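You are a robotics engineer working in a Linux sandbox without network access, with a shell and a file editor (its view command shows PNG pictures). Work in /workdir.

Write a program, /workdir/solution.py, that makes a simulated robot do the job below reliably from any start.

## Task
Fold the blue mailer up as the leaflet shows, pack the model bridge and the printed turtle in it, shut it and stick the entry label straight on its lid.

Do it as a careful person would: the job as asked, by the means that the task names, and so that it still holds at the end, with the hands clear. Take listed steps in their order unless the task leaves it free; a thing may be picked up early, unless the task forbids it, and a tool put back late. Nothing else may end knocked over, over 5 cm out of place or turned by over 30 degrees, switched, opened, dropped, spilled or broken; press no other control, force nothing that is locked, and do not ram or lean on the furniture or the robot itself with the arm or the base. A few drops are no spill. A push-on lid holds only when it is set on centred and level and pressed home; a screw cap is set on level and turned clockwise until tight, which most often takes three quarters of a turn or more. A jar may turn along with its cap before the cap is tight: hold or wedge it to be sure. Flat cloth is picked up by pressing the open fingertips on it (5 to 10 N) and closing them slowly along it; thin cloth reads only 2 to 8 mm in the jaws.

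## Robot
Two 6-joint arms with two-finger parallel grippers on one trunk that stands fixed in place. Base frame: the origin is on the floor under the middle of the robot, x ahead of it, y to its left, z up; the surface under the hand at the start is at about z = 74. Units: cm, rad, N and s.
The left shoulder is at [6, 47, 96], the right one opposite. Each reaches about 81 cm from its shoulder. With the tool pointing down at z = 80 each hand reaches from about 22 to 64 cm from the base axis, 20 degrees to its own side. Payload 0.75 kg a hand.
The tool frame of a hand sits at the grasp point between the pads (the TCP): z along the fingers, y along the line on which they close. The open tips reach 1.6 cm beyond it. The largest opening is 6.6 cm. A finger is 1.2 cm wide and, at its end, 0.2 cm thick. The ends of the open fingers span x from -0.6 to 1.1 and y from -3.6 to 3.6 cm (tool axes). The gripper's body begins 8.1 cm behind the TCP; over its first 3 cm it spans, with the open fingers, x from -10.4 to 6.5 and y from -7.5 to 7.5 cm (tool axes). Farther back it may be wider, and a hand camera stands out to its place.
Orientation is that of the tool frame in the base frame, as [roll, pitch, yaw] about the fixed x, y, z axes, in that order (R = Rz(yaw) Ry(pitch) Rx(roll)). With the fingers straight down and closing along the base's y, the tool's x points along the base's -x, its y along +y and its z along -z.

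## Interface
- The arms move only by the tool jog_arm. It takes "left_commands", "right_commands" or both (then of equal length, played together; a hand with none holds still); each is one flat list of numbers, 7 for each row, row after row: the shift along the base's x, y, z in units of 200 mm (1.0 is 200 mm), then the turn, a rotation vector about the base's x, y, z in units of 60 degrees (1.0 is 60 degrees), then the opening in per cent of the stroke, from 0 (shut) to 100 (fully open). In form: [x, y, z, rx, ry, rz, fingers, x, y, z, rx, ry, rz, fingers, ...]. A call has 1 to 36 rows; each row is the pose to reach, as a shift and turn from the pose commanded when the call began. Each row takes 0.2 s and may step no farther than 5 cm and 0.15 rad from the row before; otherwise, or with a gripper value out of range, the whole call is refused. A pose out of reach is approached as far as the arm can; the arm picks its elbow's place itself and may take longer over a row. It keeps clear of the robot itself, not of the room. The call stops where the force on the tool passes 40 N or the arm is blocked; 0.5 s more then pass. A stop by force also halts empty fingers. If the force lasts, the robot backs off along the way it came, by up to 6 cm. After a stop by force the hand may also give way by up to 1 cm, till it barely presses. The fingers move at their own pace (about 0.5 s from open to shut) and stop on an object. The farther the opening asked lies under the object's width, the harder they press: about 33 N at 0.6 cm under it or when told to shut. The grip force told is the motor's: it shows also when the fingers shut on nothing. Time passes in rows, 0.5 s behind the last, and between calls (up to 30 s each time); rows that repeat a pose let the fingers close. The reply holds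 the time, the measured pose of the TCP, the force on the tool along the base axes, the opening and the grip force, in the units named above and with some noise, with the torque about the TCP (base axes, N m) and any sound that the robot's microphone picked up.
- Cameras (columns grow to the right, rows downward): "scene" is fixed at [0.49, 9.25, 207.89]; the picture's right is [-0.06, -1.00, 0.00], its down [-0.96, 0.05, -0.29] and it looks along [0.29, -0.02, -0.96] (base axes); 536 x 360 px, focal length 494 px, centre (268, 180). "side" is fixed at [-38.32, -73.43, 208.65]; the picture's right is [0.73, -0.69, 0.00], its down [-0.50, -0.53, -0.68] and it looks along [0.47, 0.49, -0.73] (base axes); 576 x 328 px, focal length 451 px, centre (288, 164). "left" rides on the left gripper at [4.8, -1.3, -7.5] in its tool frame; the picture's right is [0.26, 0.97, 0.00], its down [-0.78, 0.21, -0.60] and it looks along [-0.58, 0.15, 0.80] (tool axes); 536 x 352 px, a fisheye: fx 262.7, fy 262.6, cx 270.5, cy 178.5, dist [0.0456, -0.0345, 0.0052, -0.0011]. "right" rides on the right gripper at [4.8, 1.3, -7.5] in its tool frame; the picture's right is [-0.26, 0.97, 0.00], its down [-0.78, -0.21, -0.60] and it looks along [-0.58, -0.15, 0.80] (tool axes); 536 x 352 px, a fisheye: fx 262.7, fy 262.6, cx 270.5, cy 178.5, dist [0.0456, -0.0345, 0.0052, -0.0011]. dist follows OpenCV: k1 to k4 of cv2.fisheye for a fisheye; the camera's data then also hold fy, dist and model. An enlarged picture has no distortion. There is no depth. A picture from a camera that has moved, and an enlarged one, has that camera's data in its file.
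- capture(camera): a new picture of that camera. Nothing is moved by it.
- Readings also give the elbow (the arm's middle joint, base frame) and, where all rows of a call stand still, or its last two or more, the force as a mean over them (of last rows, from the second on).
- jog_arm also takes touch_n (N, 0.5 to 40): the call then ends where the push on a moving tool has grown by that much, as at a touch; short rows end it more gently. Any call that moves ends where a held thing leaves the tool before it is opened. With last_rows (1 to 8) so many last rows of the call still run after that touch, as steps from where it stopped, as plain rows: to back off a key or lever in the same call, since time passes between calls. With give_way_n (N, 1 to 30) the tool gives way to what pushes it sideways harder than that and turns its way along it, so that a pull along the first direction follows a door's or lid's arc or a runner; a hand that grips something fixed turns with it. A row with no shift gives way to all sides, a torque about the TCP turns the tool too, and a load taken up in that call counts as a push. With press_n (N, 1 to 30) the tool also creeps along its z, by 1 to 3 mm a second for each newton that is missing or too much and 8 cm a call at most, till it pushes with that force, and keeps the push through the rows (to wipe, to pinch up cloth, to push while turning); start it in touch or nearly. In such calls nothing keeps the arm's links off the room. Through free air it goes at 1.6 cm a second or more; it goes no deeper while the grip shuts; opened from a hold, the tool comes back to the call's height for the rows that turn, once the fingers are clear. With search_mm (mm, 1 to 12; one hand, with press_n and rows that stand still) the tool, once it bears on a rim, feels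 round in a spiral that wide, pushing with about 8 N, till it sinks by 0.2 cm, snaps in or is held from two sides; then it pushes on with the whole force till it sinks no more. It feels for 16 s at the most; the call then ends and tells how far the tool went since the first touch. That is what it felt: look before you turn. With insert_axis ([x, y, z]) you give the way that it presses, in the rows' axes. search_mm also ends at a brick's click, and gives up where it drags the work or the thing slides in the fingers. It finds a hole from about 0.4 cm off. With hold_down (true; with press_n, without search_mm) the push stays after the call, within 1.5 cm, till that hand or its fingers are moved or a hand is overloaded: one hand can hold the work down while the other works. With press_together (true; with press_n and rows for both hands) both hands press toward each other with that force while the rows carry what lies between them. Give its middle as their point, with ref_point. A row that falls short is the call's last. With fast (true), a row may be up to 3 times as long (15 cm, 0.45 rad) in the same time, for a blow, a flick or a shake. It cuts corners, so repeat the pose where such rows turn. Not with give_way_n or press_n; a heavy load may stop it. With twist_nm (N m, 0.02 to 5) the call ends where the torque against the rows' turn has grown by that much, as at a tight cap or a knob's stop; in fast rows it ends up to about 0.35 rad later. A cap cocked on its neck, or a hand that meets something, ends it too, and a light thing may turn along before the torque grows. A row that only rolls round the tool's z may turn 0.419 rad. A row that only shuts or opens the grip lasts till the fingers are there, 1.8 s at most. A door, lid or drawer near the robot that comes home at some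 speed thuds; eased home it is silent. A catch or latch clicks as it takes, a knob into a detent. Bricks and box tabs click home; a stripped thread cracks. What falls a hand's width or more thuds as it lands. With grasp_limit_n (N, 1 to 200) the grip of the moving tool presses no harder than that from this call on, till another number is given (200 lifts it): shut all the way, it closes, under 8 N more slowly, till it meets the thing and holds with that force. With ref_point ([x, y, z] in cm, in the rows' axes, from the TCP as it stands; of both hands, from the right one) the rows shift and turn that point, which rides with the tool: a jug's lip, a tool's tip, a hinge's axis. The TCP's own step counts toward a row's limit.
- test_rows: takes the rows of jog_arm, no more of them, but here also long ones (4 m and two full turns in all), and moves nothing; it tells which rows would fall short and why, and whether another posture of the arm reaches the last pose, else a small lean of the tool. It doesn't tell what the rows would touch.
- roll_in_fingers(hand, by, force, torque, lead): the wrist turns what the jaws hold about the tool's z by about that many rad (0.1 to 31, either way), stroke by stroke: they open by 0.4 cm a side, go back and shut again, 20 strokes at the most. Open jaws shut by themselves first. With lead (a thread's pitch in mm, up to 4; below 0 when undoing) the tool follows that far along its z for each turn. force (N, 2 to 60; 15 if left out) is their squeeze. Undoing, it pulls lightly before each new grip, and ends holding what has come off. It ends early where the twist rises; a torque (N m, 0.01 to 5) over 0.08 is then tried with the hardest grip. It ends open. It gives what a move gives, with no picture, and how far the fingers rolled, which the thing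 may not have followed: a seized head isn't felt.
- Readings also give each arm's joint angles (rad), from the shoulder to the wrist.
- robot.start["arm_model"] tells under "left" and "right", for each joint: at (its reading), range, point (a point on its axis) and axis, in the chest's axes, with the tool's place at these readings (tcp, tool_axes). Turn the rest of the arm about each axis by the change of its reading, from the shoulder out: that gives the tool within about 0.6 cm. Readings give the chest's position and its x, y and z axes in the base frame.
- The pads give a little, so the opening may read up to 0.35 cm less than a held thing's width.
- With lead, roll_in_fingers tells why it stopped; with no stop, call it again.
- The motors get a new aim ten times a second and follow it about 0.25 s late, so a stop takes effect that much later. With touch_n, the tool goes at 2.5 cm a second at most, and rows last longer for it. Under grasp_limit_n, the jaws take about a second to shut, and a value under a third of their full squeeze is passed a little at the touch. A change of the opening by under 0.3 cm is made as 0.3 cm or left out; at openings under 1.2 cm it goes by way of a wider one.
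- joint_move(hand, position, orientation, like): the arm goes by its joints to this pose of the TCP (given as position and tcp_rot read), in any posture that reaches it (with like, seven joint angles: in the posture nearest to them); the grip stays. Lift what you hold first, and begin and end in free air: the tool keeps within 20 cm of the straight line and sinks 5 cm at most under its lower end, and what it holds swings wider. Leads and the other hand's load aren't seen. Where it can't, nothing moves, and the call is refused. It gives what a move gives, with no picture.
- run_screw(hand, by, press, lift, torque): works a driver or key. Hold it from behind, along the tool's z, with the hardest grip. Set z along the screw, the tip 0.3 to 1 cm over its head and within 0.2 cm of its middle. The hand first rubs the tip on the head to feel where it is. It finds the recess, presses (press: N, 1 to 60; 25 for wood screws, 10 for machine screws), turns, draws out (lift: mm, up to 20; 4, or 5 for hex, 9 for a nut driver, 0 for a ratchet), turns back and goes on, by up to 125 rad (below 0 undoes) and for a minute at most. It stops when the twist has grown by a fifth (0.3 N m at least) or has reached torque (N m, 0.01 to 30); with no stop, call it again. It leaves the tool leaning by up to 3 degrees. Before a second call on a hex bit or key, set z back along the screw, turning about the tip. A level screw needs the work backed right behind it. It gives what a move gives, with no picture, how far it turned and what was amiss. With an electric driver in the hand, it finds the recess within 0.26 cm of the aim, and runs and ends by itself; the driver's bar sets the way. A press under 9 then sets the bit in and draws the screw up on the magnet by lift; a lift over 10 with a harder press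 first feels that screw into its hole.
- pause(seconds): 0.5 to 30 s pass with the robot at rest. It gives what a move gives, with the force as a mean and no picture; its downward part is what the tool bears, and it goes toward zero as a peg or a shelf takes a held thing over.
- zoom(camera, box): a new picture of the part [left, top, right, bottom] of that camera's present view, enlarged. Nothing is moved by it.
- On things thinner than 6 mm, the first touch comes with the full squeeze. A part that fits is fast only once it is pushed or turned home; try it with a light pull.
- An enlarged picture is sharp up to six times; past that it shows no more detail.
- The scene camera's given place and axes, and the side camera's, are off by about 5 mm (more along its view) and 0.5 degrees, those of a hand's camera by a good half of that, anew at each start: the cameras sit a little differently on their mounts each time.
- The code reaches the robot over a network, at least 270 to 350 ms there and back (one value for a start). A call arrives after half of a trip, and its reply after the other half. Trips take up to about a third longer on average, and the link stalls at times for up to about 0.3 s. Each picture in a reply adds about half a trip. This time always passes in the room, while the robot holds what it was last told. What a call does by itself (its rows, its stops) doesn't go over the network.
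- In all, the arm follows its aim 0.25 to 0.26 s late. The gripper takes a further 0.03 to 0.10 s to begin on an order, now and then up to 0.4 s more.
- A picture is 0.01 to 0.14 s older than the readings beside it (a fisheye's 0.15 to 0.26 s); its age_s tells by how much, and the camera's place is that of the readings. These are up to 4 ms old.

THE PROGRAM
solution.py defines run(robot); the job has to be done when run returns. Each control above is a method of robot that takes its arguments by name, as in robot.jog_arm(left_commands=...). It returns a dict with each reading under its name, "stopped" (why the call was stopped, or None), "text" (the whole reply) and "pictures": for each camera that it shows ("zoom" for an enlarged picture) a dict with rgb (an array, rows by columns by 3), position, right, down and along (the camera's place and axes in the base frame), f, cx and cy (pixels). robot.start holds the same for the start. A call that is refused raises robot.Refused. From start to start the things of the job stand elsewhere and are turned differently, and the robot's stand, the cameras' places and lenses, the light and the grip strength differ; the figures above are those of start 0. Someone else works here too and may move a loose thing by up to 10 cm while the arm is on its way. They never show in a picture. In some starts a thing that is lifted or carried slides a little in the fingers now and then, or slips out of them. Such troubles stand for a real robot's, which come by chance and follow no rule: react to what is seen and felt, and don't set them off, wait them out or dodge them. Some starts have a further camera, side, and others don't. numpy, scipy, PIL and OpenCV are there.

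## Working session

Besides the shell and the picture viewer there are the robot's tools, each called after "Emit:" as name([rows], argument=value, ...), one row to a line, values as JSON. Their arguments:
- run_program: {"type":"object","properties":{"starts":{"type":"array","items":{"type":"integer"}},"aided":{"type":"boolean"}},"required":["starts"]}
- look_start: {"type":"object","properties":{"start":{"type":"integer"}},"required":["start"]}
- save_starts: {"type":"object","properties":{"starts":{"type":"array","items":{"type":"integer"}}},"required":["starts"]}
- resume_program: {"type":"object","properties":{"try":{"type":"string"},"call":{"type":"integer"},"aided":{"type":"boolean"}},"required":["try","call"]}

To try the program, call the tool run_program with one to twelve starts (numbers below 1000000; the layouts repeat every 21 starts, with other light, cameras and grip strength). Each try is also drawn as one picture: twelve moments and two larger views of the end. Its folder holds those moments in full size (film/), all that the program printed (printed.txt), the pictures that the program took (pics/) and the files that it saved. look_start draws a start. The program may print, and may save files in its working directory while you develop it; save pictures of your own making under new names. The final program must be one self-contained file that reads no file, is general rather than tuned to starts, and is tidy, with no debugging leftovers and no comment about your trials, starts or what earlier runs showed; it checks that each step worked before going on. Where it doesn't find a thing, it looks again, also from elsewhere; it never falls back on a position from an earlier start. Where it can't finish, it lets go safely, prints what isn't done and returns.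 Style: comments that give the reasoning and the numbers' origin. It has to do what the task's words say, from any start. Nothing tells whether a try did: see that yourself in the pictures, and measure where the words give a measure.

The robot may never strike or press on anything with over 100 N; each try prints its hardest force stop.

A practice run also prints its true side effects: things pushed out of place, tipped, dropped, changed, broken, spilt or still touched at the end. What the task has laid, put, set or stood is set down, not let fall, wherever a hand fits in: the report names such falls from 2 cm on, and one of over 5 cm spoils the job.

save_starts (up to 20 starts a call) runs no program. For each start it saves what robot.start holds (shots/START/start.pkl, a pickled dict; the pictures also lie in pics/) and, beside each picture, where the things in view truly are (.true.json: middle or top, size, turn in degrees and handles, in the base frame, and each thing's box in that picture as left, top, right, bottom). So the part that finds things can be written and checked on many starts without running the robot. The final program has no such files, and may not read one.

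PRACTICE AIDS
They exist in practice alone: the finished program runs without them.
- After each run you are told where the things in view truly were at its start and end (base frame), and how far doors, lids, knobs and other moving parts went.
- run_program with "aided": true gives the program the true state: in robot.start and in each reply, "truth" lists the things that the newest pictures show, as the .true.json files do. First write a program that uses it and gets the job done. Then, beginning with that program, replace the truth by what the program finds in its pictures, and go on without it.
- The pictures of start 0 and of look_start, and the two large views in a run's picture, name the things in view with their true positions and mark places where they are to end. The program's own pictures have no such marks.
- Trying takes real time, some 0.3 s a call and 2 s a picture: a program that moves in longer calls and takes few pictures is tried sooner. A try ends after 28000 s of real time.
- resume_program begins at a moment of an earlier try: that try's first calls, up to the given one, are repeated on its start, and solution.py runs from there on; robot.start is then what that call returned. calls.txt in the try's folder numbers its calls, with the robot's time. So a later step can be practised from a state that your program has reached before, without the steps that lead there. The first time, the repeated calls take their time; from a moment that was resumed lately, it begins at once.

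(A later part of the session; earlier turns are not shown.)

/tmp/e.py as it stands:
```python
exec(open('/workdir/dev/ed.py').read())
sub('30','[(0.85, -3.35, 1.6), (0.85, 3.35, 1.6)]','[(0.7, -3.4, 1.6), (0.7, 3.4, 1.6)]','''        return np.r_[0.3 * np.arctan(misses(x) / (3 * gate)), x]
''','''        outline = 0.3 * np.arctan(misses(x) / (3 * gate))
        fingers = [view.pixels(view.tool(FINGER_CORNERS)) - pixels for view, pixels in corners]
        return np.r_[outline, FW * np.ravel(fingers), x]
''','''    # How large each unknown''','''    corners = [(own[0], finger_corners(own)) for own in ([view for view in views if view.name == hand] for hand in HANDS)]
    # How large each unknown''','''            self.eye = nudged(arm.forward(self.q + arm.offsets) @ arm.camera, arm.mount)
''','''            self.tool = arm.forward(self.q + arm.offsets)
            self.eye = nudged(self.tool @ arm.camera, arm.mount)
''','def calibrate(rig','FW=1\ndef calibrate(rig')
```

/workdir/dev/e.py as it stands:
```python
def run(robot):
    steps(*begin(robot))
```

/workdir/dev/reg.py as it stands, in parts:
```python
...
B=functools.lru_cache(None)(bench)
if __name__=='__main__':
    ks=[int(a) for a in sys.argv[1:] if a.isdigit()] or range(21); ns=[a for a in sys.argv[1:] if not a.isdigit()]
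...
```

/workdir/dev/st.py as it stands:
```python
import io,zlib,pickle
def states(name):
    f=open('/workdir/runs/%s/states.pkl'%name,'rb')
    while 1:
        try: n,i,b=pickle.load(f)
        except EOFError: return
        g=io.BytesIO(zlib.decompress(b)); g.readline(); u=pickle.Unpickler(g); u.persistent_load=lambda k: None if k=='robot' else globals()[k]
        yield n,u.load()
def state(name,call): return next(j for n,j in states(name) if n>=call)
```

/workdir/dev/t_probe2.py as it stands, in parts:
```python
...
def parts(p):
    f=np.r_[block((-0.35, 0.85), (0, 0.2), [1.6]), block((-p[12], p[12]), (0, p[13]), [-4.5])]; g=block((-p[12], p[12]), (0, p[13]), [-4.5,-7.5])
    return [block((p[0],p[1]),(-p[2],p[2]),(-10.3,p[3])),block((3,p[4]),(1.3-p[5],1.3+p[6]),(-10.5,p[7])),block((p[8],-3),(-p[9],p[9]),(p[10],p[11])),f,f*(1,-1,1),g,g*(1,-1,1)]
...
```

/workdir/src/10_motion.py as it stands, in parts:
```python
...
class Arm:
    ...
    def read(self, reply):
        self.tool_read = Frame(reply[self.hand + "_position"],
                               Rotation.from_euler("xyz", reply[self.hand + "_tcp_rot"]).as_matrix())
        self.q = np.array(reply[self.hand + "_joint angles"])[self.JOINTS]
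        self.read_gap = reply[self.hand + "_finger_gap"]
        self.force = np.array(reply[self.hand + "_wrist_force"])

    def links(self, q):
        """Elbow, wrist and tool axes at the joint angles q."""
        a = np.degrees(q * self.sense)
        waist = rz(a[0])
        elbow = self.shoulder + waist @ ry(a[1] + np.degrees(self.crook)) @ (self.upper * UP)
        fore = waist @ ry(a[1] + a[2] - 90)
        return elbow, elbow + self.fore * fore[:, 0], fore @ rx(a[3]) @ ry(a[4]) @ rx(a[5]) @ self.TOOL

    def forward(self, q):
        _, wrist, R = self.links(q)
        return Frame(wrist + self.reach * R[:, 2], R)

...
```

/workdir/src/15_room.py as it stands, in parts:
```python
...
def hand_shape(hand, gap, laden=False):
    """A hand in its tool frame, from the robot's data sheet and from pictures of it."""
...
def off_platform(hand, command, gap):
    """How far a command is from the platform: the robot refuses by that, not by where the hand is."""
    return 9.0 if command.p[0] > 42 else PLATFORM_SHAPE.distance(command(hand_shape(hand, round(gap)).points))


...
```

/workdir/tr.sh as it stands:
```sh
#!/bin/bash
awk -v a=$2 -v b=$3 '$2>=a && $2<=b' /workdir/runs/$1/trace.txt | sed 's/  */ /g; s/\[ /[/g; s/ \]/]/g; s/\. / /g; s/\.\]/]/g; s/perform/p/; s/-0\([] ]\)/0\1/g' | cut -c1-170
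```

```bash
cd /workdir && ./tr.sh 102_start47 50 61 | cut -c1-110; ./tr.sh 102_start42 421 425 | cut -c1-150; cat > /tmp/a7.py <<'E'
import sys; sys.argv=sys.argv[:1]
exec(open('/workdir/dev/reg.py').read().replace("__name__=='__main__'","False")); exec(open('/workdir/dev/st.py').read())
for call in(582,583,586):
    j=state('102_start51',call); a=j.rig['right']; T=a.forward(a.q); e,w,R=a.links(a.q)
    print(call,j.label_way,'q',np.round(a.q,2).tolist(),'tip',T.p,'wrist',w,'elbow',e,'plat %.1f'%off_platform('right',T,0),[T(p)[T(p)[:,0].argmin()] for p in hand_shape('right',0).parts[:4]])
E
OMP_NUM_THREADS=1 python3 /tmp/a7.py; cat src/25_things.py | head -30
```

```text
 m 51 f l [21.1 12.2 0.5] e[0 0 0.5] F[6 4 22] g6.5
 m 52 f l [21.1 12.2 0.5] e[-0.3 -0.2 0.2] F[1 1 9] g3.1
 !! 53 stopped in row 2 (left hand): the held thing left the tool; the commanded pose is now the measured one
 m 53 f l [21.1 12.1 2.6] e[0 0 0] F[0 1 0] g0.0
 P 53 Once more: the turtle is not in the fingers.
 m 54 f l [36 3.4 22] e[0 0 0] F[-1 0 -3] g0.0
 m 56 f l [20.1 13.5 3.5] e[0.1 0 -0.1] F[3 2 2] g6.4
 m 58 f l [20.2 13.3 0.4] e[0 0 0.1] F[2 3 3] g6.4
 !! 59 stopped in row 1 (left hand): FORCE at 40 N 
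 m 59 f l [20.2 13.3 0.4] e[0 0 0] F[0 0 0] g4.9
 m 60 f l [20.2 13.3 2.4] e[0.1 0.1 0] F[-1 -4 -5] g4.4
 m 61 f l [32 -15.1 3] e[0.1 0.2 -0.2] F[1 4 3] g4.4
 l 421 (30.4 -16.5 -115) a0.99 e(-0.0 -0.1 0)
 m 422 f l [-2.4 -4.9 3.4] e[-0.2 0.3 0.2] F[-1 0 22] g0.2 | r [3.5 13.2 11.2] e[-0.1 0.1 0] F[2 -1 2] g0.2
 !! 423 stopped in row 24 (right hand): FORCE at 47 N 
 m 424 f l [-2.4 -4.9 3.4] e[-0.1 0.3 0.2] F[1 2 25] g0.2
 m 424 f l [-2.4 -4.9 3.4] e[-0.1 0.3 0.2] F[1 2 25] g0.2 | r [3.7 11.3 11.9] e[-0.2 -0.2 0.2] F[-3 -4 8] g0.2
 m 425 f l [-2.4 -4.9 3.4] e[-0.1 0.2 0.1] F[-1 0 26] g0.2 | r [10 12.4 14.3] e[-0.1 0 0] F[-2 4 -6] g3.0
582 (45, 25) q [0.05, 0.45, 2.82, 2.64, 1.39, 1.87] tip [ 36.7 -35.9  85. ] wrist [ 20.6 -46.2  90.7] elbow [ 24.4 -46.  120.4] plat 3.2 [array([ 24.4, -38.3,  81.9]), array([ 28.4, -43.5,  84.7]), array([ 20.7, -33. ,  90.8]), array([ 15.2, -44.3,  89.6])]
583 (45, 25) q [-0.18, 0.38, 2.96, 2.41, 1.42, 1.8] tip [ 32.7 -38.6  86.6] wrist [ 16.6 -49.   92.3] elbow [ 22.3 -50.  121.7] plat 2.7 [array([ 20.4, -41.1,  83.5]), array([ 24.5, -46.2,  86.3]), array([ 16.7, -35.8,  92.3]), array([ 11.3, -47.1,  91.2])]
586 (45, 25) q [-0.56, 0.1, 2.96, 1.9, 1.34, 1.43] tip [ 31.2 -41.1  91.2] wrist [ 15.7 -53.1  95.3] elbow [ 13.7 -51.8 125.2] plat 4.0 [array([ 21.7, -47.9,  85.7]), array([ 24.9, -50.3,  91.6]), array([ 13.9, -41.2,  89.8]), array([ 11.1, -53.3,  91.8])]

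# ---------------------------------------------------------------- the toys and the label

def rectangle(x, y):
    return np.array([(-x, -y), (x, -y), (x, y), (-x, y)])


def oval(x, y, half_x, half_y):
    return np.array([(x + half_x * cosd(a), y + half_y * sind(a)) for a in range(0, 360, 30)])


# A toy's main colour and by how much that leads, the height at which its outline is widest,
# that outline, its width, its bulk, and its place in the box (mailer frame).
Toy = collections.namedtuple("Toy", "name colour purity level outlines width bulk place")
BRIDGE = Toy("bridge", 0, 0.24, 0.9, [rectangle(4.0, 1.3)], 2.6, block((-4, 0, 4), (-1.3, 1.3), (0, 1.8)),
             Frame((-2.7, 0.1, CARD), rz(180)))
TURTLE = Toy("turtle", 1, 0.08, 0.6,
             [oval(0, 0, 2.2, 1.85), oval(2.6, 0, 0.75, 0.5)]
             + [oval(x, y, 0.5, 0.45) for x in (-1.35, 1.35) for y in (-1.7, 1.7)],
             4.2, block((-2.2, 3.3), (-2.1, 2.1), (0, 1.7)), Frame((3.9, 0.1, CARD), rz(-90)))
TOYS = (TURTLE, BRIDGE)

LABEL_HALF = (3.0, 3.5)
LABEL_Z = TABLE_Z + 7.5                   # on top of its feeder
FEEDER = block((-6, 6), (-1.1, 10.7), (-15, 0))       # in the label's frame
```

```bash
cd /workdir && wc -l src/* && cat mk.sh
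```

```text
   104 src/00_head.py
   320 src/10_motion.py
   148 src/15_room.py
    98 src/20_mailer.py
    26 src/25_things.py
   343 src/30_vision.py
   342 src/40_fold.py
    55 src/45_label.py
   165 src/50_place.py
   345 src/55_bench.py
   243 src/60_job.py
  2189 total
#!/usr/bin/env python3
import sys,glob,zlib,base64,os
os.chdir('/workdir')
exp=sys.argv[1] if len(sys.argv)>1 else 'dev/e.py'
s=''.join(open(f).read() for f in sorted(glob.glob('src/*.py')))
if exp!='final':
    res=name=None
    if len(sys.argv)>2:
        run,name=sys.argv[2].split(':'); d=sorted(glob.glob('runs/%s*'%run))[-1]
        if name[0]=='@':
            import pickle; f=open(d+'/states.pkl','rb')
            while 1:
                n,i,b=pickle.load(f)
                if n>=int(name[1:]): b=zlib.decompress(b); name='%d_'%(i-1); break
        else: b=open('%s/state_%s.pkl'%(d,name),'rb').read()
        res=base64.b64encode(zlib.compress(b)).decode(); print('resume',d,'call',int(b.split(b'\n')[0]))
    s+=open('dev/dev.py').read()+'RESUME=%r\nFROM=%r\n'%(res,name)+open(exp).read()
compile(s,'solution.py','exec'); open('solution.py','w').write(s)
```

```bash
cd /workdir && cat src/00_head* src/10_motion* src/15_room*
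```

```text
import collections
import contextlib
import copy
import functools
import itertools
import re

import cv2
import numpy as np
from scipy import ndimage
from scipy.optimize import approx_fprime, least_squares
from scipy.spatial import ConvexHull
from scipy.spatial.transform import Rotation

HANDS = ("left", "right")
SIDE = {"left": -1, "right": 1}          # which end of the mailer a hand works at
OTHER = {"left": "right", "right": "left"}
TABLE_Z = 74.0
U, V, UP = np.eye(3)


class Trouble(Exception):
    """A step cannot be done, or did not work."""


class OutOfReach(Trouble):
    """An arm cannot take a pose."""


# ---------------------------------------------------------------- geometry

def unit(v):
    v = np.asarray(v, float)
    return v / np.linalg.norm(v, axis=-1, keepdims=True)


def sind(a):
    return np.sin(np.radians(a))


def cosd(a):
    return np.cos(np.radians(a))


def wrap(a, period=360.0):
    return (a + period / 2) % period - period / 2


def rx(a):
    c, s = cosd(a), sind(a)
    return np.array([[1, 0, 0], [0, c, -s], [0, s, c]])


def ry(a):
    c, s = cosd(a), sind(a)
    return np.array([[c, 0, s], [0, 1, 0], [-s, 0, c]])


def rz(a):
    c, s = cosd(a), sind(a)
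    return np.array([[c, -s, 0], [s, c, 0], [0, 0, 1]])


def from_rotvec(v):
    return cv2.Rodrigues(np.asarray(v, float))[0]


def to_rotvec(R):
    return Rotation.from_matrix(R).as_rotvec()


class Frame:
    """A rigid placement: local points -> outer points."""

    def __init__(self, p=(0, 0, 0), R=None):
        self.p = np.array(p, float)
        self.R = np.eye(3) if R is None else R

    def __call__(self, points):
        return np.asarray(points, float) @ self.R.T + self.p

    def __matmul__(self, other):
        return Frame(self(other.p), self.R @ other.R)

    def inv(self):
        return Frame(-self.R.T @ self.p, self.R.T)

    @property
    def yaw(self):
        return np.degrees(np.arctan2(self.R[1, 0], self.R[0, 0]))


def stacked(frames):
    return Frame([frame.p for frame in frames], np.array([frame.R for frame in frames]))


def blend(a, b, share):
    return Frame(a.p + share * (b.p - a.p), from_rotvec(share * to_rotvec(b.R @ a.R.T)) @ a.R)


def apart(a, b, size=10):
    """How far two frames put a thing of this size from itself."""
    return np.linalg.norm(a.p - b.p) + size * np.linalg.norm(to_rotvec(b.R @ a.R.T))

# ---------------------------------------------------------------- the arms

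OPEN = 6.6
TIP = np.array([0.25, 0.0, 1.6])          # middle of the fingers' ends, tool frame
POINT_DOWN = np.diag([-1.0, 1.0, -1.0])


def axes(camera, tilt=0.0, bank=0.0):
    """Tool axes for fingers that point down, with the hand camera toward azimuth `camera`.

    `tilt` leans the hand toward its camera, `bank` across that, toward azimuth `camera` - 90.
    """
    return rz(camera) @ rx(bank) @ ry(tilt) @ rz(180) @ POINT_DOWN


def camera_frame(picture):
    right, down, along = (picture[axis] for axis in ("right", "down", "along"))
    return Frame(picture["position"], Rotation.from_matrix(np.column_stack([right, down, along])).as_matrix())


class Pose:
    """Where a hand is to be: the middle of its fingertips, its axes and its opening.

    With `finger`, `point` is the end of the finger that lies toward that direction.
    `force` is what the fingertips are to exert there.
    """

    def __init__(self, point, R, gap=0.0, finger=(0, 0, 0), force=(0, 0, 0)):
        self.p = np.asarray(point, float) - np.sign(R[:, 1] @ finger) * gap / 2 * R[:, 1]
        self.R = R
        self.gap = gap
        self.force = np.asarray(force, float)

    def mirrored(self):
        flip = np.array([-1, 1, 1])
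        return Pose(self.p * flip, flip[:, None] * self.R * [1, -1, 1], self.gap, force=self.force * flip)

    def of(self, hand):
        """Poses are written for the right hand."""
        return self if hand == "right" else self.mirrored()

    def placed(self, frame):
        return Pose(frame(self.p), frame.R @ self.R, self.gap, force=frame.R @ self.force)

    def pushing(self, force):
        return Pose(self.p, self.R, self.gap, force=force)

    def shifted(self, by):
        return Pose(self.p + by, self.R, self.gap)

    def raised(self, by):
        return self.shifted(by * UP)

    def backed(self, by):
        return self.shifted(-by * self.R[:, 2])

    def opened(self, gap):
        return Pose(self.p, self.R, gap)

    @property
    def tool(self):
        return Frame(self.p - self.R @ TIP, self.R)


class Arm:
    """Kinematics of one arm, with what makes it differ from its readings and commands."""

    JOINTS = [0, 1, 3, 4, 5, 6]                       # the third of the seven readings is a dummy
    TOOL = np.array([[0, 0, 1.0], [0, 1, 0], [-1, 0, 0]])   # tool axes in the last link's

    def __init__(self, hand, start):
        model = start["arm_model"][hand]
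        points = np.array(model["point"]) + start["chest position"]
        self.hand = hand
        self.shoulder = points[1]
        self.upper = np.linalg.norm(points[3] - points[1])
        self.fore = np.linalg.norm(points[5] - points[3])
        self.reach = np.linalg.norm(np.array(model["tcp"]) + start["chest position"] - points[5])
        bend = np.arccos(unit(points[3] - points[1]) @ unit(points[5] - points[3]))
        self.crook = model["at"][3] - bend             # the elbow sits ahead of the upper arm's line
        turn = np.sign(model["axis"][0][2])           # the left arm's three rolls count the other way
        self.sense = np.array([turn, 1, 1, turn, 1, turn])
        self.range = np.array(model["range"])[self.JOINTS]
        self.offsets = np.zeros(6)                    # true minus read joint angles
        self.mount = np.zeros(6)                      # the hand camera's shift (cm) and turn (rad)
        self.read(start)
        self.camera = self.tool_read.inv() @ camera_frame(start["pictures"][hand])
        self.gap = self.read_gap
        self.laden = False
        self.goal = self.q.copy()                     # read angles that the last move aimed at
        self.push = np.zeros(3)                       # and the force that it was to exert
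        self.drag = np.zeros(6)                       # side of the friction band of each joint
        # The hands start pointing straight down and hang below their command.
        self.command = Frame([*self.tool_read.p[:2], self.tool_read.p[2] + 0.65], POINT_DOWN)
        self.doubt = 0.7                              # the share of a miss that is put down to that guess

    def read(self, reply):
        self.tool_read = Frame(reply[self.hand + "_position"],
                               Rotation.from_euler("xyz", reply[self.hand + "_tcp_rot"]).as_matrix())
        self.q = np.array(reply[self.hand + "_joint angles"])[self.JOINTS]
        self.read_gap = reply[self.hand + "_finger_gap"]
        self.force = np.array(reply[self.hand + "_wrist_force"])

    def links(self, q):
        """Elbow, wrist and tool axes at the joint angles q."""
        a = np.degrees(q * self.sense)
        waist = rz(a[0])
        elbow = self.shoulder + waist @ ry(a[1] + np.degrees(self.crook)) @ (self.upper * UP)
        fore = waist @ ry(a[1] + a[2] - 90)
        return elbow, elbow + self.fore * fore[:, 0], fore @ rx(a[3]) @ ry(a[4]) @ rx(a[5]) @ self.TOOL

    def forward(self, q):
        _, wrist, R = self.links(q)
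        return Frame(wrist + self.reach * R[:, 2], R)

    def inverse(self, tool):
        """Joint angles for one tool frame or a stack of them, with the elbow up and the wrist bent down.

        Also gives how much of its length the arm has to spare.
        """
        d = tool.p - self.reach * tool.R[..., 2] - self.shoulder
        far = np.linalg.norm(d, axis=-1)
        lift = np.arccos(np.clip((self.upper ** 2 + far ** 2 - self.fore ** 2) / (2 * self.upper * far), -1, 1))
        bend = np.arccos(np.clip((far ** 2 - self.upper ** 2 - self.fore ** 2) / (2 * self.upper * self.fore), -1, 1))
        waist, lean = np.arctan2(d[..., 1], d[..., 0]), np.arccos(d[..., 2] / far) - lift
        fore = Rotation.from_euler("ZY", np.stack([waist, lean + bend - np.pi / 2], -1))
        W = fore.inv().as_matrix() @ tool.R @ self.TOOL.T
        q = [waist, lean - self.crook, bend + self.crook, np.arctan2(W[..., 1, 0], -W[..., 2, 0]),
             np.arccos(np.clip(W[..., 0, 0], -1, 1)), np.arctan2(W[..., 0, 1], W[..., 0, 2])]
        return np.stack(q, -1) * self.sense, self.upper + self.fore - far

    def ease(self, tool):
        """Read joint angles for true tool frames, and their margin from the arm's limits (cm, or tenths of a rad)."""
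        q, spare = self.inverse(tool)
        q = q - self.offsets
        stops = np.minimum(q - self.range[:, 0], self.range[:, 1] - q).min(-1)
        # A straight wrist is singular: its two rolls would spin.
        return q, np.min([spare - 0.7, 10 * (stops - 0.06), 10 * (q[..., 4] - 0.1)], axis=0)

    def angles_for(self, pose):
        q, margin = self.ease(pose.tool)
        if margin < -0.4:                             # the margins are for planning; a move may use some up
            raise OutOfReach(f"the {self.hand} arm cannot take its hand to {np.round(pose.p)}")
        return q

    def pose_at(self, q, gap):
        tool = self.forward(q + self.offsets)
        return Pose(tool(TIP), tool.R, gap)

    @property
    def pose(self):
        """Where the hand truly is."""
        return self.pose_at(self.q, self.read_gap)

    @property
    def target(self):
        """Where the hand was last sent."""
        return self.pose_at(self.goal, self.gap)

    def load(self, q):
        """Gravity's moments (N m) on the joints, from rough link masses (kg)."""
        elbow, wrist, R = self.links(q)
        out = rz(np.degrees(q[0] * self.sense[0]))[:, 0]
        e, w, t = (elbow - self.shoulder) @ out, (wrist - elbow) @ out, R[:, 2] @ out
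        at_elbow = 0.0981 * (1.64 * w + 10.0 * t)
        return np.array([0, at_elbow + 0.0981 * 2.79 * e, at_elbow, 0, 0, 0])

    def sag(self, q):
        """How far the joints rest beyond their command (fitted: rad per N m)."""
        return self.load(q) * [0, 0.002, 0.0011, 0, 0, 0]

    def band(self, q):
        """How far friction makes each joint trail its command (fitted; it grows with load)."""
        return ([2, 2.5, 4, 3.4, 3.8, 3] + np.abs(self.load(q)) * [0, 1.2, 0.8, 0, 0, 0]) / 1000

    def give(self, q, force):
        """How far each joint's command has to lead for the fingertips to exert a force.

        The waist is by far the softest joint, so a plain push beyond a surface would
        come out askew. Measured: 3 mm/N across the arm, 0.5 along it and 0.85 downward.
        """
        if not force.any():
            return np.zeros(6)
        here = self.forward(q)(TIP)
        levers = np.array([self.forward(q + d)(TIP) - here for d in 1e-4 * np.eye(6)]) / 1e-2
        return levers @ force * [0.0125, 0.0029, 0.0033, 0.016, 0.003, 0]

    def command_for(self, q, drag, push):
        return self.forward(q - self.sag(q) + drag * self.band(q) + self.give(q, push))

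    def halt(self, push):
        """Guess the command of an arm that has not got to where it was sent."""
        self.command = self.command_for(self.q, 0, push)
        self.goal, self.push, self.doubt = self.q.copy(), push, 0.7

    def between(self, q0, pose, step, swing, least=1):
        """Joint angles, one set a row, that take the fingertips straight to a pose.

        With `swing` the wrist joints go evenly to their new angles, which keeps a large
        turn off the straight wrist and the roll's end stops; else the tool turns evenly.
        """
        first = self.pose_at(q0, pose.gap)
        q1 = self.angles_for(pose)
        turn = to_rotvec(pose.R @ first.R.T)
        spin = np.abs(q1 - q0).max() / 0.12 if swing else np.abs(q1 - q0).max() / 0.3
        count = int(np.ceil(max(1, least, np.linalg.norm(pose.p - first.p) / step, np.linalg.norm(turn) / 0.09, spin)))
        path = []
        for t in np.arange(1, count + 1) / count:
            point = first.p + t * (pose.p - first.p)
            if swing:
                q = q0 + t * (q1 - q0)
                q[:3] = least_squares(lambda a: self.pose_at(np.r_[a, q[3:]], 0).p - point, q[:3], method="lm").x
            else:
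                q = self.angles_for(Pose(point, from_rotvec(t * turn) @ first.R))
            if np.abs(q - (path[-1] if path else q0)).max() > 0.8:
                raise OutOfReach(f"the {self.hand} wrist would flip on the way to {np.round(pose.p)}")
            path.append(q)
        return path

    def plan(self, poses, step, swing):
        """Commands, one a row, that make up for sag and friction on the way through poses."""
        rows = []
        q0, drag, last, before, gap = self.goal, self.drag, self.command, self.push, self.gap
        for pose in poses:
            ramp = int(np.ceil(np.linalg.norm(pose.force - before) / 5))
            if pose.force.any():
                path = self.between(q0, pose, step, swing, ramp)
                ramp = len(path)
            else:                                     # stop pushing before leaving, or the work is dragged
                path = [q0] * ramp + self.between(q0, pose, step, swing)
            for i, q in enumerate(path, 1):
                push = pose.force if i >= ramp else before + (pose.force - before) * i / ramp
                # A joint that moves by 2 mrad has to be pulled from the far edge of its band.
                drag = np.clip(drag + (q - q0) / 0.001, -1, 1)
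                for share in np.arange(1, 0.4, -0.05):                # rather push less than be refused
                    command = self.command_for(q, drag, share * push)
                    if not push.any() or off_platform(self.hand, command, pose.gap) > 0.5:
                        break
                turn = to_rotvec(command.R @ last.R.T)
                parts = int(max(np.linalg.norm(turn) / 0.145, np.linalg.norm(command.p - last.p) / 4.8)) + 1
                for t in np.arange(1, parts + 1) / parts:
                    rows.append((blend(last, command, t), gap + (pose.gap - gap) * i / len(path), q, drag, push))
                q0, last = q, command
            before, gap = pose.force, pose.gap
        return rows


class Rig:
    """The robot, moved by true poses of its fingertips."""

    def __init__(self, robot):
        self.robot = robot
        self.arms = {hand: Arm(hand, robot.start) for hand in HANDS}
        self.scene_mount = np.zeros(6)                # the scene camera's shift (cm) and turn (rad)
        self.clicks = 0

    def __getitem__(self, hand):
        return self.arms[hand]

    def take(self, reply):
        for arm in self.arms.values():
            arm.read(reply)
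        self.clicks += sum("heard" in line and "click" in line for line in reply["text"].split("\n"))

    def move(self, paths, step=1.0, swing=False, rest=0, free=False, **options):
        """Take each named hand through its poses; `step` is cm a row.

        `free` says that the hands end in free air, where any miss is an error in the
        command that we keep track of, and is learnt from. Returns whether the move ran through.
        """
        plans = {hand: self[hand].plan([poses] if isinstance(poses, Pose) else poses, step, swing)
                 for hand, poses in paths.items()}
        count = max(map(len, plans.values())) + rest
        holding = {hand: arm.target.pushing(0.9 * arm.push) for hand, arm in self.arms.items()
                   if hand not in plans and arm.push.any()}
        if not self.play({hand: rows + rows[-1:] * (count - len(rows)) for hand, rows in plans.items()}, options):
            if holding:                               # a stop also ends the other hand's push
                self.move(holding)
            return False
        if free:
            for hand in plans:
                arm = self[hand]
                miss = arm.pose.p - arm.target.p
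                if np.linalg.norm(miss) > 0.9:        # more than friction explains
                    arm.doubt = 0.7
                arm.command.p += arm.doubt * np.clip(miss, -2, 2)
                arm.doubt = max(0.2, 0.65 * arm.doubt)
        return True

    def play(self, plans, options):
        """Send rows to the robot, 36 at a time."""
        while any(plans.values()):
            orders = {}
            for hand, rows in plans.items():
                start = self[hand].command
                orders[hand + "_commands"] = [float(n) for command, gap, *_ in rows[:36] for n in (
                    *(command.p - start.p) / 20, *to_rotvec(command.R @ start.R.T) / np.radians(60),
                    np.clip(100 * gap / OPEN, 0, 100))]
            reply = self.robot.jog_arm(**orders, **options)
            for hand, rows in plans.items():
                arm = self[hand]
                arm.command, arm.gap, arm.goal, arm.drag, arm.push = rows[:36][-1]
            self.take(reply)
            if not reply["stopped"] and "out of reach" not in reply["text"]:
                plans = {hand: rows[36:] for hand, rows in plans.items()}
                continue
            for hand, arm in self.arms.items():
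                if reply["stopped"]:                  # that resets both commands
                    arm.halt(np.zeros(3))
                elif f"{hand} hand out of reach" in reply["text"]:
                    arm.halt(arm.push)
            # Card that slides from between the jaws is taken for a lost load; then the fold goes on.
            row = re.search(r"stopped in row (\d+).*left the tool", reply["text"])
            if not row or any(arm.laden for arm in self.arms.values()):
                return False
            for hand, rows in plans.items():
                command, *rest = rows[min(int(row[1]), len(rows)) - 1]
                plans[hand] = [(blend(self[hand].command, command, t), *rest) for t in (0.35, 0.7, 1)] + rows[int(row[1]):]
        return True

# ---------------------------------------------------------------- keeping clear

def block(x, y, z):
    return np.array(list(itertools.product(x, y, z)), float)


class Shape:
    """Convex parts, given by their corners."""

    def __init__(self, parts):
        self.parts = parts
        hulls = [ConvexHull(part) for part in parts]
        planes = [np.unique(hull.equations.round(4), axis=0) for hull in hulls]
        self.firsts = np.cumsum([0] + [len(p) for p in planes[:-1]])
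        self.planes = np.vstack(planes)
        edges = [hull.points[list(pair)] for hull in hulls
                 for pair in {pair for face in hull.simplices for pair in itertools.combinations(sorted(face), 2)}]
        self.points = np.vstack([np.linspace(a, b, int(np.linalg.norm(a - b) / 1.2) + 2) for a, b in edges])

    def distance(self, points):
        """From the nearest of a set of points, or of each of several sets."""
        heights = points @ self.planes[:, :3].T + self.planes[:, 3]
        return np.maximum.reduceat(heights, self.firsts, axis=-1).min(axis=(-2, -1), initial=99.0)

    def gap(self, other, frame):
        """The distance to another shape, which `frame` places."""
        theirs = frame(other.points)
        near = np.all((self.points > theirs.min(0) - 3) & (self.points < theirs.max(0) + 3), axis=1)
        return min(self.distance(theirs), other.distance(frame.inv()(self.points[near])))


@functools.lru_cache(maxsize=None)
def hand_shape(hand, gap, laden=False):
    """A hand in its tool frame, from the robot's data sheet and from pictures of it."""
    y = 1.0 * SIDE[hand]
    parts = [block((-2.1, 1.7), (-7.5, 7.5), (-10.3, -7.1)),          # the fingers' rail
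             block((3, 6.2), (y - 1.5, y + 1.5), (-10.5, -6.9)),      # the hand camera
             block((-11.1, -3), (-1.9, 1.9), (-13.1, -9.2)),          # the bracket opposite
             block((-3.5, 3.5), (-3.5, 3.5), (-23, -10))]             # the wrist
    if laden:                                                         # room for either toy
        parts, gap = parts + [block((-4.3, 4.8), (-2.1, 2.1), (0, 2.1))], 4
    finger = np.r_[block((-0.35, 0.85), (0, 0.2), [1.6]), block((-2.7, 2.7), (0, 2.6), (-4.5, -7.5))]
    return Shape(parts + [(finger + (0, gap / 2, 0)) * (1, side, 1) for side in (1, -1)])


# The slab on which the arms stand, as test_rows traces it; flat card passes under it.
PLATFORM = block((0, 17.7), (-70, 70), (77, 83.3))
PLATFORM_SHAPE = Shape([PLATFORM])


def clearance(arm, q, gap, room):
    """How far a hand and its forearm are from a shape in the base frame."""
    elbow, wrist, _ = arm.links(q + arm.offsets)
    return min(room.gap(hand_shape(arm.hand, round(gap), arm.laden), arm.forward(q + arm.offsets)),
               room.distance(np.linspace(elbow, wrist, 8)) - 3.5)


def off_platform(hand, command, gap):
    """How far a command is from the platform: the robot refuses by that, not by where the hand is."""
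    return 9.0 if command.p[0] > 42 else PLATFORM_SHAPE.distance(command(hand_shape(hand, round(gap)).points))


def leeway(arm, pose):
    """The same for a pose, if the hand comes to it along its push, or else from above."""
    if pose.p[0] > 42:
        return 9.0
    q = arm.ease(pose.tool)[0]
    return off_platform(arm.hand, arm.command_for(q, np.sign(arm.give(q, pose.force - UP)), pose.force), pose.gap)


class Traffic:
    """Finds free ways for the hands among the things in the room."""

    def __init__(self, rig, shapes):
        self.rig, self.shapes = rig, shapes
        self.start = {hand: (rig[hand].goal, rig[hand].gap) for hand in HANDS}

    def between_hands(self, places):
        tools = [self.rig[h].forward(places[h][0] + self.rig[h].offsets) for h in HANDS]
        left, right = (hand_shape(h, round(places[h][1]), self.rig[h].laden) for h in HANDS)
        return left.gap(right, tools[0].inv() @ tools[1])

    def is_free(self, places, ways, least=-np.inf):
        """Whether the hands can take these ways together: with 1.5 cm to spare, or what their ends have.

        At their ends they may touch the work, unless `least` says what they have to keep to spare.
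        """
        tracks = {}
        for hand, poses in ways.items():
            tracks[hand] = track = [places[hand]]
            for pose in poses:
                path = self.rig[hand].between(track[-1][0], pose, 2.5, True)
                track += zip(path, np.linspace(track[-1][1], pose.gap, len(path) + 1)[1:])

        def gaps(row):
            now = {**places, **{hand: track[min(row, len(track) - 1)] for hand, track in tracks.items()}}
            return np.array([self.between_hands(now)]
                            + [clearance(self.rig[hand], *now[hand], shape) for hand in tracks for shape in self.shapes]
                            + [leeway(self.rig[hand], self.rig[hand].pose_at(*now[hand])) for hand in tracks])

        rows = max(map(len, tracks.values()))
        last = gaps(rows)
        needed = np.minimum(1.5, np.minimum(gaps(0), last) - 0.35)
        return last[0] > 0.3 and last.min() > least and all(np.all(gaps(row) > needed) for row in range(1, rows - 1))

    def way(self, places, hand, goal):
        """Poses that take one hand to its goal while the other stands: straight, over the top or round outside."""
        here = self.rig[hand].pose_at(*places[hand])
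        ways, beside = [[goal]], np.array([-4, -3 * SIDE[hand], 0])
        for out, height in itertools.product((0, 8, 16), (3, 9, 14, 20, 26)):
            a, b = (p.raised(max(0, TABLE_Z + height - p.p[2])) for p in (here, goal))
            aside = [p.shifted((-0.3 * out, -SIDE[hand] * out, 0)) for p in (a, b) if out]
            ways += [[first, *aside, *last, goal] for last in ([b], [goal.backed(5)], [b.shifted(beside), goal.shifted(beside)])
                     for first in (a, here.backed(5))]
        for way in ways:
            try:
                if self.is_free(places, {hand: way}):
                    return way
            except OutOfReach:
                continue
        raise Trouble(f"the {hand} hand finds no free way to {np.round(goal.p)}")

    def legs(self, goals, busy):
        """Moves, one after the other, that take the hands to their goals; a hand that is not busy may make way."""
        orders = list(itertools.permutations(goals.items()))
        orders += [((OTHER[order[0][0]], parked(OTHER[order[0][0]])), *order) for order in orders if not busy]
        for order in orders:
            places, legs = dict(self.start), []
            try:
                for hand, goal in order:
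                    legs.append({hand: self.way(places, hand, goal)})
                    places[hand] = (self.rig[hand].angles_for(goal), goal.gap)
            except Trouble as trouble:
                reason = trouble
                continue
            together = {hand: way for leg in legs for hand, way in leg.items()}
            return [together] if len(legs) == 2 and self.is_free(self.start, together) else legs
        raise reason


def parked(hand):
    """High up at the hand's own side, where it hides little of the table."""
    return Pose((27, -SIDE[hand] * 50, TABLE_Z + 22), axes(180 + 30 * SIDE[hand]))


def standing_by(hand):
    return Pose((33, -SIDE[hand] * 32, TABLE_Z + 16), axes(-110 * SIDE[hand], 10), 4)
```

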